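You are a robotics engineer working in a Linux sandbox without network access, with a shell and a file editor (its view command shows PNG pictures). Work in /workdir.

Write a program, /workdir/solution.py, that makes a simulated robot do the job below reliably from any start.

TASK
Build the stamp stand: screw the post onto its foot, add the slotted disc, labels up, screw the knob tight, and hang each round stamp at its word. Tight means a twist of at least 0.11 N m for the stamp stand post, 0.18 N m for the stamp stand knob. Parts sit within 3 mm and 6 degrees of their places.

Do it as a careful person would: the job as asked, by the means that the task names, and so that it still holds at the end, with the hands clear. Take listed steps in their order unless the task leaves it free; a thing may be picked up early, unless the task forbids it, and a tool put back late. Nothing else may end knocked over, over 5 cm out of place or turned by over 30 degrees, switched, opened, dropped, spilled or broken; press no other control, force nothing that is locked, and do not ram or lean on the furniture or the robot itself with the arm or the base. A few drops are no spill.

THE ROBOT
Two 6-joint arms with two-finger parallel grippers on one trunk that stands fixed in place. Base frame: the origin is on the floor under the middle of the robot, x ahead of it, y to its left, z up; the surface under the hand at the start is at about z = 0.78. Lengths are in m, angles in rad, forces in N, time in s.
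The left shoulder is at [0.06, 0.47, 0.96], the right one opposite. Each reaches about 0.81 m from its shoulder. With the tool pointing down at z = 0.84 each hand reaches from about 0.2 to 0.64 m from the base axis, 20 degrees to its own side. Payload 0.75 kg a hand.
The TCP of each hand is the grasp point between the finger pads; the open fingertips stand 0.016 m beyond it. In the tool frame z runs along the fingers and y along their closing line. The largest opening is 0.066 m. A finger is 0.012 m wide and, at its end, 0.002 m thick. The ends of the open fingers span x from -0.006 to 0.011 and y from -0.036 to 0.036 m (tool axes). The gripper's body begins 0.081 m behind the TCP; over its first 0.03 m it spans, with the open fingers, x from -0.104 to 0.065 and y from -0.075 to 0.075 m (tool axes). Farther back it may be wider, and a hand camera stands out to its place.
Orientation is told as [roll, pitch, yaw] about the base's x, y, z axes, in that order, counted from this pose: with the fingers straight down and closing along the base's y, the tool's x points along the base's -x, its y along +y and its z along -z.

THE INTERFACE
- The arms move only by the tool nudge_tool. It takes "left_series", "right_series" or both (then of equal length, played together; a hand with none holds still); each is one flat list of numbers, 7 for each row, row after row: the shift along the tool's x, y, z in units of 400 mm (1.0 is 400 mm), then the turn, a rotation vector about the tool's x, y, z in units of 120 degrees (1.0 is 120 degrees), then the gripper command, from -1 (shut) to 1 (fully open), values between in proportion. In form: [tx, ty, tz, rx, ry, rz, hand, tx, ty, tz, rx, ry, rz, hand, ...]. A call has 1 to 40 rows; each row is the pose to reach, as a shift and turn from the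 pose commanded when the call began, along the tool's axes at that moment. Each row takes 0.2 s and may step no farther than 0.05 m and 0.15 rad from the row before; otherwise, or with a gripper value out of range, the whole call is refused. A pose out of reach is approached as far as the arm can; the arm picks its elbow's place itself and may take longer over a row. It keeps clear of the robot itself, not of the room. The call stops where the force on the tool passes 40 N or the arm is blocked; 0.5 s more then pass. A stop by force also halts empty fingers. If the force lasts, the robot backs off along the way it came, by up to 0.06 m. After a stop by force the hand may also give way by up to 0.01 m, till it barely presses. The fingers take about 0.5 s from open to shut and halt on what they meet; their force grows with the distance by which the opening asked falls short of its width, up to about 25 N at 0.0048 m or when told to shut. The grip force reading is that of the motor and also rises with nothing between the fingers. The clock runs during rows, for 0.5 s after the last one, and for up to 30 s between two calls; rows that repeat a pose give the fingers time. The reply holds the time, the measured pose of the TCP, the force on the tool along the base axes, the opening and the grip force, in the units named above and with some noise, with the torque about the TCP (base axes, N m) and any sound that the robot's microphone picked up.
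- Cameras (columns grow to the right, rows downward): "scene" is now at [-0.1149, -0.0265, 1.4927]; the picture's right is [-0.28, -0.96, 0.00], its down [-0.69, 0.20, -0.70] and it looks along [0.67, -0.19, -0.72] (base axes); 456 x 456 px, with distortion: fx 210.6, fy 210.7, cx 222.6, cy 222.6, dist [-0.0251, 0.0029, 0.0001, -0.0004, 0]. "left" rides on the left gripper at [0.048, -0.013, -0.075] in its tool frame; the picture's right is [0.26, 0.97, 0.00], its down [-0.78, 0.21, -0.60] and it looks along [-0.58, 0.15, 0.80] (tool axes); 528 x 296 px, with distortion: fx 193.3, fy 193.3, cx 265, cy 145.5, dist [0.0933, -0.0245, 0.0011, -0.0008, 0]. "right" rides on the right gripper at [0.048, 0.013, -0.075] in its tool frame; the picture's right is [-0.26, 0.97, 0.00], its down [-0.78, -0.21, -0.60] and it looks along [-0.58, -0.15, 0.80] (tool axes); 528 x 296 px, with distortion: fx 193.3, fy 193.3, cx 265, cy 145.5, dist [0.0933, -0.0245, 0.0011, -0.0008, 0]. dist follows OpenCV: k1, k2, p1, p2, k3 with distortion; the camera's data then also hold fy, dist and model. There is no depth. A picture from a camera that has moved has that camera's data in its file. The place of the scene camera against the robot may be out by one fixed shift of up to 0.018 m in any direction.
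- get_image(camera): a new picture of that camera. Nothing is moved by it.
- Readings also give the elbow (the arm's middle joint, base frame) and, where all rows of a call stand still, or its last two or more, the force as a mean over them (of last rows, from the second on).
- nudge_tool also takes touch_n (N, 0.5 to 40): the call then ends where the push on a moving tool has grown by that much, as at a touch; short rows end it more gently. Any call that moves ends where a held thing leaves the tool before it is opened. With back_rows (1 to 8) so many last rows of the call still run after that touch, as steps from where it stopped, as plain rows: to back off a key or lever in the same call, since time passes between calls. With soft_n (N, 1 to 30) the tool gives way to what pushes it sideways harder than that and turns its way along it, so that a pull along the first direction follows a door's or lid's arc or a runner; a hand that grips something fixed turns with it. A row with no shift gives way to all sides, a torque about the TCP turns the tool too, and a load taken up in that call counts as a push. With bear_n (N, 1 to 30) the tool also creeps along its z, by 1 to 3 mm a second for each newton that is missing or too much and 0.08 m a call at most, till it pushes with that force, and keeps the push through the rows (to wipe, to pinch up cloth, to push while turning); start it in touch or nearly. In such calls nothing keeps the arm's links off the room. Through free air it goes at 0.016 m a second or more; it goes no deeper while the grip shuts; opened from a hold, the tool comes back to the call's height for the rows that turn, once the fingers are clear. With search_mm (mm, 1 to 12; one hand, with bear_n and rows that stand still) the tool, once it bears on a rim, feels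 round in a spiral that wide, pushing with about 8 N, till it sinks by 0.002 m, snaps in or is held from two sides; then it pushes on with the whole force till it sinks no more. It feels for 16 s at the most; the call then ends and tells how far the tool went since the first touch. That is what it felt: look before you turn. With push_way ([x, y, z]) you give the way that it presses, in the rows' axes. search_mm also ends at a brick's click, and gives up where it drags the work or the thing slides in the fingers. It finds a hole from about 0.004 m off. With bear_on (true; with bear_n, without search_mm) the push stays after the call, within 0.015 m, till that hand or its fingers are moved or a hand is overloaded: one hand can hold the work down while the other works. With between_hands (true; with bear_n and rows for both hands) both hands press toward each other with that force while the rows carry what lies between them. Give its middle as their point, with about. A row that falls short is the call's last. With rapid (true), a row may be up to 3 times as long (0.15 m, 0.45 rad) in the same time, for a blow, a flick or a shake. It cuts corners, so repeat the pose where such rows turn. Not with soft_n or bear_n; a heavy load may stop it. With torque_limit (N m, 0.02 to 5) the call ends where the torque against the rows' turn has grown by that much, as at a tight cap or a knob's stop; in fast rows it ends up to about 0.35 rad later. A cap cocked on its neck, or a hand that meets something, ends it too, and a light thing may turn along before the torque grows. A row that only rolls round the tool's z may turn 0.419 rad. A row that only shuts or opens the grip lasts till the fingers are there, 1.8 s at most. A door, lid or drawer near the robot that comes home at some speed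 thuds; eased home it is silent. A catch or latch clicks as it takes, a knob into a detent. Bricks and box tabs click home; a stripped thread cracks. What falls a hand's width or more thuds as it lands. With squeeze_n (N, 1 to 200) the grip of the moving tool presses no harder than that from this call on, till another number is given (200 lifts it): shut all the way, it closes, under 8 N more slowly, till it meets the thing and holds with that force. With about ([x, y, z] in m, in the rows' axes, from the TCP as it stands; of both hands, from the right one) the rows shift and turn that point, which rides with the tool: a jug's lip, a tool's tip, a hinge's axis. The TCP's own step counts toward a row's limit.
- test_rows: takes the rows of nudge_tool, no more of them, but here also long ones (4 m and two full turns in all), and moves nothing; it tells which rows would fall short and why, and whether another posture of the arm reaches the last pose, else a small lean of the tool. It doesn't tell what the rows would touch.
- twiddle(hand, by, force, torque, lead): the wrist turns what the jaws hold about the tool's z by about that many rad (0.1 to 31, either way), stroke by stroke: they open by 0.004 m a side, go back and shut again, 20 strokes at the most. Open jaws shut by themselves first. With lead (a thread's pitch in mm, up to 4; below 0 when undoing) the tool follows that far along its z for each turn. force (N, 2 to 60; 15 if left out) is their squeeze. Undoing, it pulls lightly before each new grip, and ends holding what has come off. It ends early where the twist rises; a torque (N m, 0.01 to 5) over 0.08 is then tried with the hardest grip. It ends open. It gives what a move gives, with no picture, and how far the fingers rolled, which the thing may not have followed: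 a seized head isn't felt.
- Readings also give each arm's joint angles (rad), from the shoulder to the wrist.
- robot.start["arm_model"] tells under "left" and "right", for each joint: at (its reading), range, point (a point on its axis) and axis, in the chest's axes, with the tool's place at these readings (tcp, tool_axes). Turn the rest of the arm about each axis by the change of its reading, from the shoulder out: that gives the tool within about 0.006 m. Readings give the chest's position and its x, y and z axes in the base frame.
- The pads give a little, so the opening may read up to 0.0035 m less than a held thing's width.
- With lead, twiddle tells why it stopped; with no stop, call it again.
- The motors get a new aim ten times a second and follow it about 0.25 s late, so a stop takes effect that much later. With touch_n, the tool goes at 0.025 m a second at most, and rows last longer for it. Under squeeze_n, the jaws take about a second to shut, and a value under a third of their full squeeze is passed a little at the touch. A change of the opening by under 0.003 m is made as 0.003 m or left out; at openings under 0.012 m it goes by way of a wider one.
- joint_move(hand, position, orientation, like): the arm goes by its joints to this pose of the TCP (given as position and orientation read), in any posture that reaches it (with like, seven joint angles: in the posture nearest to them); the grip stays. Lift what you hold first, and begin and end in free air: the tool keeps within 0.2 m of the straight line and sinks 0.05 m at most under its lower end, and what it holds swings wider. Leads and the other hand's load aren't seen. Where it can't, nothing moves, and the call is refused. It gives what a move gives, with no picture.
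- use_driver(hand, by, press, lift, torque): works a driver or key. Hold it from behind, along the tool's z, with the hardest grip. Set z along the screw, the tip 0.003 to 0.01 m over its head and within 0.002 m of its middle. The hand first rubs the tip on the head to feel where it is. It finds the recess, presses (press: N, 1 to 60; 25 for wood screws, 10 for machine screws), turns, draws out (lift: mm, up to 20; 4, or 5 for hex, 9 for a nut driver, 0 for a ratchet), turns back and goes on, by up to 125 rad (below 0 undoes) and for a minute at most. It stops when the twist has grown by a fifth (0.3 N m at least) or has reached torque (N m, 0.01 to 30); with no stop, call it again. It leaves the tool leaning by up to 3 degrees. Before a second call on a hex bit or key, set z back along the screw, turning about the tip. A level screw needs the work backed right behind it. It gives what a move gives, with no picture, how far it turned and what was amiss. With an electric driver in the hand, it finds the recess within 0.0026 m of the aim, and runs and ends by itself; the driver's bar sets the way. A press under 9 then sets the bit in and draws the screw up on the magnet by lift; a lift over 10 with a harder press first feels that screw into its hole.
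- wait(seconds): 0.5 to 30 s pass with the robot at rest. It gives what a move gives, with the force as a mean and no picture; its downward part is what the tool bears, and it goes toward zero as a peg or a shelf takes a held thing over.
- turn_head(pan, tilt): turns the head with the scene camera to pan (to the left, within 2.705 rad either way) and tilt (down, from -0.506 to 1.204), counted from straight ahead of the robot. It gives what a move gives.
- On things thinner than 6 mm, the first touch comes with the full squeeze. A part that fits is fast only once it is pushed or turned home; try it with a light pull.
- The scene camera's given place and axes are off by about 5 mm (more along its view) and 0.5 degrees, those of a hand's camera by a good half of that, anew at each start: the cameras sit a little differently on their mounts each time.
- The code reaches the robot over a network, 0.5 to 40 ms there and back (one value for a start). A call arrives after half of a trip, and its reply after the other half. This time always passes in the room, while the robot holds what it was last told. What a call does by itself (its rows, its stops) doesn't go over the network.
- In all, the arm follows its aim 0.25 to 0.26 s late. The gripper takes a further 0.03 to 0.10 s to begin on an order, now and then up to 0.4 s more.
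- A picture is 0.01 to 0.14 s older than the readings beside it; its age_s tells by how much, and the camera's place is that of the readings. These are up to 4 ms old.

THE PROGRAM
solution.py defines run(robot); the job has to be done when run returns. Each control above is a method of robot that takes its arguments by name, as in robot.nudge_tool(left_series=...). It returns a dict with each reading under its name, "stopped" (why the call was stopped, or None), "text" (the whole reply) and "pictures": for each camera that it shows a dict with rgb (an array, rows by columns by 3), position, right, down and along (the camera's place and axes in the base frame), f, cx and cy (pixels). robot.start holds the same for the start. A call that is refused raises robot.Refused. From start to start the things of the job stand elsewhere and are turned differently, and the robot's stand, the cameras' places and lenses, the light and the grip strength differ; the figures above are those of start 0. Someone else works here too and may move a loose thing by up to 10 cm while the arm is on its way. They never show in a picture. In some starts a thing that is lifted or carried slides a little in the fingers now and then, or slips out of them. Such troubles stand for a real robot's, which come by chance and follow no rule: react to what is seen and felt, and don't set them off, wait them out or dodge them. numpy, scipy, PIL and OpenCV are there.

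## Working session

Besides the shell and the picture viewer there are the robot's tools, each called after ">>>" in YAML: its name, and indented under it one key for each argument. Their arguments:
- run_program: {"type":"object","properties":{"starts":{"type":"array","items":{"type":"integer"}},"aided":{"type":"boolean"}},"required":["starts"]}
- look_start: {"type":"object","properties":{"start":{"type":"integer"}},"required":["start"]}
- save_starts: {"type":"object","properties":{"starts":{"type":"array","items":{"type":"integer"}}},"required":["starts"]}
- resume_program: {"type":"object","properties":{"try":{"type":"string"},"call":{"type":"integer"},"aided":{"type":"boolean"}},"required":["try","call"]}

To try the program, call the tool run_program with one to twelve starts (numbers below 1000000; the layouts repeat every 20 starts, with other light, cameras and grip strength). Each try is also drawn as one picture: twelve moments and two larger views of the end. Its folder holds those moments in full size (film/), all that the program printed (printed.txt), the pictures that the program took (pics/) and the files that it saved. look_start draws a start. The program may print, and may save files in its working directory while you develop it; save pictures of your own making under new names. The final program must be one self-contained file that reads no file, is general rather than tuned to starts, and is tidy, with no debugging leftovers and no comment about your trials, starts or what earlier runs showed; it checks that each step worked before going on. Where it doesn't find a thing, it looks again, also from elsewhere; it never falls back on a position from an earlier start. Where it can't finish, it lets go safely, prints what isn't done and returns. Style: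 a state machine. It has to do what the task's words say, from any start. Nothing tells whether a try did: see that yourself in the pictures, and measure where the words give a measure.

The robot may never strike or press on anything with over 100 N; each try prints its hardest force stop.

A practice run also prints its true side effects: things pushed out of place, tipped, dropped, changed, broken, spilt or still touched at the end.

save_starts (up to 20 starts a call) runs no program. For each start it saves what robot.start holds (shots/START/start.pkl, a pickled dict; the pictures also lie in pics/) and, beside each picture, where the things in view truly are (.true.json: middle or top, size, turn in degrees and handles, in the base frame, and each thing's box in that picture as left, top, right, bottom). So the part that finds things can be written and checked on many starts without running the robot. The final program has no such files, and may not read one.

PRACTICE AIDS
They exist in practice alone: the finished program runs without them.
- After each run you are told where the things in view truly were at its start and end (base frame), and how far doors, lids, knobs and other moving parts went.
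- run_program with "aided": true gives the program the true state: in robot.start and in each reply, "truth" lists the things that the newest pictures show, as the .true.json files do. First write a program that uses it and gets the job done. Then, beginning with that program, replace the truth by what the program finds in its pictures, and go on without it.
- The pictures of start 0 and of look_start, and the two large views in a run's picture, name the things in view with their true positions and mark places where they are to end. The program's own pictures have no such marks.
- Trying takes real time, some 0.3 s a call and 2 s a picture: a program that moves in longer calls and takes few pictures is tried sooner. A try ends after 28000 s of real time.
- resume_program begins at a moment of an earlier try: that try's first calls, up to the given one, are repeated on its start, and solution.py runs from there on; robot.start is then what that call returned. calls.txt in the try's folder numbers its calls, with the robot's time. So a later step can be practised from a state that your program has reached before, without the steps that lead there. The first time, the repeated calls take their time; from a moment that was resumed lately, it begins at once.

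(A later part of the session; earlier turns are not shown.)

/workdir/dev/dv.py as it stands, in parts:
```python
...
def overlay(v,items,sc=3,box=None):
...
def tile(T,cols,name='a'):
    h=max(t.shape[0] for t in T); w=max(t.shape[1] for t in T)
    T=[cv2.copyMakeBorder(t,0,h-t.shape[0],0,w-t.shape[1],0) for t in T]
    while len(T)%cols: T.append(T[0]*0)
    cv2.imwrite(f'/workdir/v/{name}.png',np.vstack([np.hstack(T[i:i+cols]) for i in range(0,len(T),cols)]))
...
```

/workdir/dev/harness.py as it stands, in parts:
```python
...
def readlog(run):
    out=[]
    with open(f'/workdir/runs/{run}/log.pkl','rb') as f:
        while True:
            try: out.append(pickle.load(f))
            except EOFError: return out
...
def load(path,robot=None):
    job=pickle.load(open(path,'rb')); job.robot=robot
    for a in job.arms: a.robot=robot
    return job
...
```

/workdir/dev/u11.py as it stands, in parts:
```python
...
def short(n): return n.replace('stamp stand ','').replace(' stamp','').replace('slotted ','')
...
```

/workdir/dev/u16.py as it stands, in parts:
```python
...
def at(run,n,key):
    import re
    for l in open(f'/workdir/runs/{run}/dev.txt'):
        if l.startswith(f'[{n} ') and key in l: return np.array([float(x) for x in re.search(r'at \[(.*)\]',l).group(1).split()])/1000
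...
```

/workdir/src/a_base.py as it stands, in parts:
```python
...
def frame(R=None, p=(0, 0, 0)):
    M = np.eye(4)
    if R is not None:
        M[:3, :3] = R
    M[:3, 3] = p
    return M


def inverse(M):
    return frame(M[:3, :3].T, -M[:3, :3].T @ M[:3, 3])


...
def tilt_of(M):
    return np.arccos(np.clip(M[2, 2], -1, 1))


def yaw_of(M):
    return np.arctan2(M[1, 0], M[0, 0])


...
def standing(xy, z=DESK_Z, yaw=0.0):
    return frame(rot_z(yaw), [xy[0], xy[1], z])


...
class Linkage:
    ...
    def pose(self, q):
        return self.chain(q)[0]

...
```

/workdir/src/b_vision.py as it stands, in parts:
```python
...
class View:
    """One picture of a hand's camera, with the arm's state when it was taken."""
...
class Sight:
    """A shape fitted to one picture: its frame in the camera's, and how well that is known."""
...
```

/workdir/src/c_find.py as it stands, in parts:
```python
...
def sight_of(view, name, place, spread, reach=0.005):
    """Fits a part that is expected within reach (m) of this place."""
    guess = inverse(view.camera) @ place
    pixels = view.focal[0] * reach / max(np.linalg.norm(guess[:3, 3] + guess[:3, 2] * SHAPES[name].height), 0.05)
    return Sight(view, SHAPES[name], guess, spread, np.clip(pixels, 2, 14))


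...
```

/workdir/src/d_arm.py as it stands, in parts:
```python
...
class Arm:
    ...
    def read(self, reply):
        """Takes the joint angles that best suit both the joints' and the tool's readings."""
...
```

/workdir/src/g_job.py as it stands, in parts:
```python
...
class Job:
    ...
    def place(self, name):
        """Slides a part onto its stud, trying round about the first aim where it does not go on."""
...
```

View /workdir/runs/013_start9/film.png

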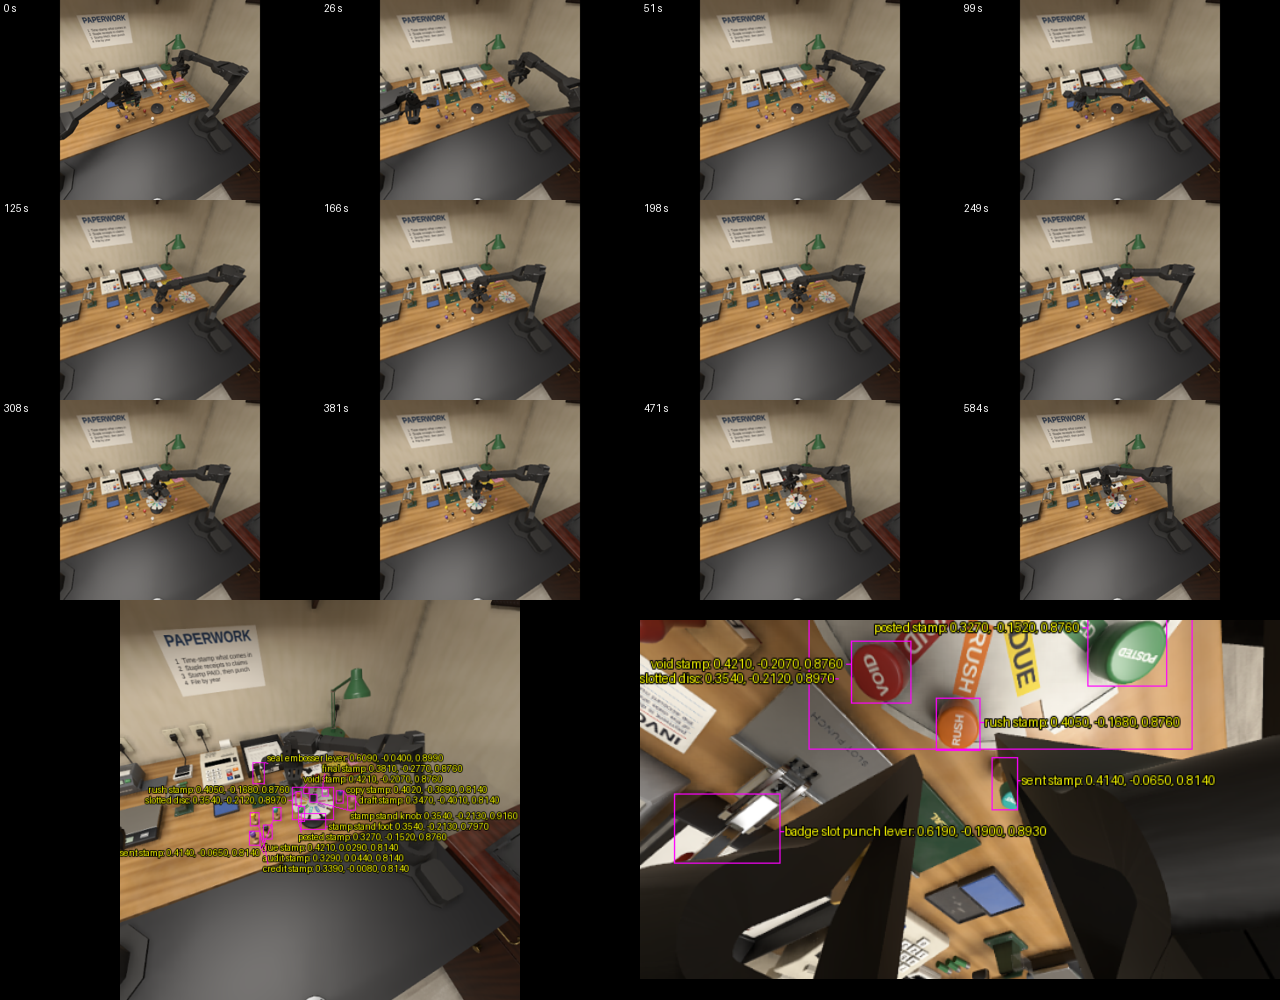

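```bash
cd /workdir/dev; cat u16.py dv.py; python3 - <<'EOF'
from harness import *
from g_job import *
L=readlog('013_start9')
job=load('/workdir/runs/013_start9/state_0322_HANG_STAMP.pkl')
A=job.arm
for n,name,a,r in L:
    if 150<=n<=158 or 343<=n<=349 or 316<=n<=321:
        if 'right_position' in r: A.read(r)
        T={t['name']:t for t in r.get('truth') or []}
        k='slotted disc' if n<200 else 'final stamp' if n>330 else 'void stamp'
        print(n,name,(A.pose[:3,3]*1000).round(1),round(np.degrees(np.pi-tilt_of(A.pose)),1),r.get('right_opening'),r.get('right_ft_force'),T.get(k,{}).get('centre'),T.get(k,{}).get('tilt'))
EOF
```

```text
from u11 import *
from g_job import *
def replay(run,tag='surveyed'):
    f=[x for x in sorted(os.listdir(f'/workdir/runs/{run}')) if x.endswith(tag+'.pkl')][0]; job=load(f'/workdir/runs/{run}/{f}'); n0=int(f.split('_')[1])
    A={a.side:a for a in job.arms}; V={}
    for n,name,a,r in readlog(run)[1:]:
        if 'left_position' in r:
            for x in A.values(): x.read(r)
        if name=='get_image': v=View(r['pictures'][a['camera']],A[a['camera']]); v.n=n; v.truth=r.get('truth'); V[n]=v
    return job,V
def at(run,n,key):
    import re
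    for l in open(f'/workdir/runs/{run}/dev.txt'):
        if l.startswith(f'[{n} ') and key in l: return np.array([float(x) for x in re.search(r'at \[(.*)\]',l).group(1).split()])/1000
if __name__=='__main__':
  T=[]
  for run,ns in(('008_start0',(51,66,75)),('008_start1',(51,66,74)),('008_start12',(50,57))):
    job,V=replay(run)
    for n in ns:
        p=at(run,n,'post'); s=sight_of(V[n],'post',frame(None,p),CLOSE_UP,.002); c=V[n].project(p[None]+[0,0,.082])[0]
        T.append(overlay(V[n],[s],4,(int(c[0])-32,int(c[1])-85,int(c[0])+32,int(c[1])+85)))
  tile(T,8)
"dev helpers"
import sys,pickle,json,glob,os; sys.path.insert(0,'/workdir/src')
from b_vision import *
np.set_printoptions(precision=2,suppress=True,linewidth=200)
class FakeArm:
    def __init__(s,start,side):
        s.side=side; s.link=Linkage([.06,.47*(1 if side=='left' else -1),.96]); s.offsets=np.zeros(6); s.light=None
        p=start['pictures'][side]; R=np.array([p['right'],p['down'],p['along']]).T; u,_,v=np.linalg.svd(R)
        s.mount=inverse(read_pose(start,side))@frame(u@v,p['position']); s.mount0=s.mount.copy(); s.update(start)
    def update(s,r): s.angles=s.link.angles(read_pose(r,s.side)); s.opening=r[s.side+'_opening']
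    def pose_at(s,q): return s.link.pose(q+s.offsets)
def overlay(v,items,sc=3,box=None):
    im=cv2.resize(v.rgb.clip(0,255).astype(np.uint8)[...,::-1],None,fx=sc,fy=sc,interpolation=cv2.INTER_CUBIC)
    for s in items:
        if not s.count: continue
        uv=v.pixels(apply(s.pose,s.points))
        for u,h in zip(uv,s.hits): cv2.circle(im,tuple(np.round(((u+.5)*sc-.5)*16).astype(int)),int(5*sc+3),(0,255,0) if h>.5 else (0,255,255) if h>0 else (0,0,255),-1,cv2.LINE_AA,4)
    if box is not None:
        x0,y0,x1,y1=[int(b*sc) for b in box]; im=cv2.copyMakeBorder(im,900,900,900,900,0)[y0+900:y1+900,x0+900:x1+900]
    return im
def tile(T,cols,name='a'):
    h=max(t.shape[0] for t in T); w=max(t.shape[1] for t in T)
    T=[cv2.copyMakeBorder(t,0,h-t.shape[0],0,w-t.shape[1],0) for t in T]
    while len(T)%cols: T.append(T[0]*0)
    cv2.imwrite(f'/workdir/v/{name}.png',np.vstack([np.hstack(T[i:i+cols]) for i in range(0,len(T),cols)]))
def oldlog(run):
    L=pickle.load(open(f'/workdir/runs/{run}/log.pkl','rb')); st=L[0][2]; arms={h:FakeArm(st,h) for h in('left','right')}; out=[]
    for i,(n,a,r,c) in enumerate(L):
        if 'left_position' in r:
            for h in arms: arms[h].update(r)
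        for cam,p in r.get('pictures',{}).items():
            if cam in arms: v=View(p,arms[cam]); v.i=i; v.truth=r.get('truth'); out.append(v)
    return arms,out
150 nudge_tool [ 390.6 -547.7  801.3] 0.1 0.0238 [2.9, -0.9, -0.3] [0.381, -0.553, 0.79] 0
151 nudge_tool [ 389.2 -546.5  841.2] 0.1 0.0238 [0.9, -0.3, -2.4] [0.379, -0.552, 0.83] 0
152 nudge_tool [ 360.8 -210.8  947.2] 0.5 0.0238 [-3.2, -1.9, -4.7] [0.354, -0.218, 0.936] 1
153 get_image [ 360.8 -210.8  947.2] 0.5 None None [0.354, -0.218, 0.936] 1
154 nudge_tool [ 360.6 -210.   948.9] 3.5 0.0238 [1.9, 1.7, -3.4] [0.355, -0.217, 0.937] 3
155 nudge_tool [ 361.3 -209.6  947.2] 3.9 0.0238 [3.7, 3.5, -1.9] [0.355, -0.216, 0.935] 4
156 nudge_tool [ 360.8 -209.4  941.8] 3.8 0.0238 [4.8, 3.8, -1.3] [0.355, -0.216, 0.93] 4
157 nudge_tool [ 360.6 -210.6  935.8] 3.7 0.0238 [-3.9, -3.4, -5.6] [0.355, -0.217, 0.924] 4
158 nudge_tool [ 360.4 -209.2  909.5] 4.0 0.0238 [-2.2, -1.3, 0.1] [0.354, -0.216, 0.898] 4
316 nudge_tool [ 456.8 -200.5  929.5] 0.4 0.0201 [4.2, 1.4, -0.7] [0.451, -0.207, 0.895] 0
317 nudge_tool [ 450.1 -199.1  932. ] 0.6 0.0201 [1.7, 0.0, 0.0] [0.445, -0.206, 0.898] 0
318 nudge_tool [ 426.4 -201.1  930.8] 0.6 0.0201 [-1.9, -2.1, -2.8] [0.421, -0.208, 0.896] 0
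319 nudge_tool [ 426.3 -201.7  910.1] 0.6 0.0201 [-1.3, -2.3, 1.9] [0.421, -0.208, 0.876] 0
320 nudge_tool [ 426.4 -201.6  910.3] 0.6 0.032 [-2.3, -1.8, -0.8] [0.421, -0.208, 0.876] 0
321 nudge_tool [ 427.1 -200.5  951. ] 0.6 0.032 [-0.8, -1.6, -2.2] [0.421, -0.208, 0.876] 0
343 nudge_tool [ 398.6 -299.2  932.1] 1.2 0.0201 [1.6, -0.3, -1.1] [0.393, -0.302, 0.897] 1
344 nudge_tool [ 395.5 -293.5  930.1] 1.2 0.0201 [-0.3, -0.5, -2.1] [0.39, -0.297, 0.895] 1
345 nudge_tool [ 385.6 -271.   930.4] 1.2 0.0201 [6.9, 3.2, 1.9] [0.38, -0.274, 0.895] 1
346 nudge_tool [ 386.3 -273.8  911. ] 1.5 0.0201 [4.5, 3.6, 8.7] [0.381, -0.277, 0.876] 1
347 nudge_tool [ 386.2 -273.4  911.2] 1.6 0.032 [-0.9, -0.5, -0.3] [0.381, -0.277, 0.876] 0
348 nudge_tool [ 386.1 -274.6  951.8] 1.6 0.032 [5.8, 4.0, 1.1] [0.381, -0.277, 0.876] 0
349 get_image [ 386.1 -274.6  951.8] 1.6 None None [0.381, -0.277, 0.876] 0
```

```bash
cd /workdir/dev; cat > u21.py <<'EOF'
from u16 import *
def views(run,ns):
    f=sorted(x for x in os.listdir(f'/workdir/runs/{run}') if x.startswith('state_'))[-1]; job=load(f'/workdir/runs/{run}/{f}')
    A={a.side:a for a in job.arms}; V={}
    for n,name,a,r in readlog(run)[1:]:
        if 'left_position' in r:
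            for x in A.values(): x.read(r)
        if name=='get_image' and (ns is None or n in ns): v=View(r['pictures'][a['camera']],A[a['camera']]); v.n=n; v.truth={short(t['name']):t for t in r.get('truth') or []}; V[n]=v
    return job,V
if __name__=='__main__':
    run='013_start9'; job,V=views(run,(153,165,171,311,387,322))
    T=[]
    s=Sight(V[153],SHAPES['disc'],inverse(V[153].camera)@standing((.3575,-.2148),.9249,np.radians(107+0)),IN_HAND,8)
    for y in range(0,36,4):
        s2=Sight(V[153],SHAPES['disc'],inverse(V[153].camera)@standing((.3595,-.2138),.9255,np.radians(y)),IN_HAND,8); print(y,s2.support,s2.place[:3,3],s2.place[:3,2],np.degrees(yaw_of(s2.place)))
        if s2.support>s.support: s=s2
    T.append(overlay(V[153],[s],2))
    for n,name,key in((165,'knob','knob'),(387,'rush','rush'),(322,'void','void')):
        p=at(run,n,key); T.append(overlay(V[n],[sight_of(V[n],name,frame(None,p),CLOSE_UP,.002)],2))
    tile([t[:460,130:930] for t in T],2)
EOF
rm -f ../v/a.png; python3 u21.py
```

```text
0 0.33896637 [ 0.36 -0.21  0.93] [ 0.01 -0.    1.  ] -0.5706916946301966
4 0.27272394 [ 0.36 -0.21  0.92] [0.01 0.   1.  ] 4.077624689274672
8 0.2517886 [ 0.36 -0.21  0.92] [-0.01  0.01  1.  ] 8.156666151454248
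12 0.41221347 [ 0.36 -0.21  0.93] [0.01 0.   1.  ] 11.920628938569712
16 0.9066835 [ 0.36 -0.21  0.93] [0.01 0.   1.  ] 17.702815109220225
20 0.7493919 [ 0.36 -0.21  0.93] [0.01 0.   1.  ] 17.78352525352509
24 0.37913984 [ 0.36 -0.21  0.93] [0.01 0.   1.  ] 24.15986596644533
28 0.26493508 [ 0.36 -0.21  0.92] [ 0. -0.  1.] 27.698067143894345
32 0.23741649 [ 0.36 -0.21  0.92] [0. 0. 1.] 32.01357424789915
```

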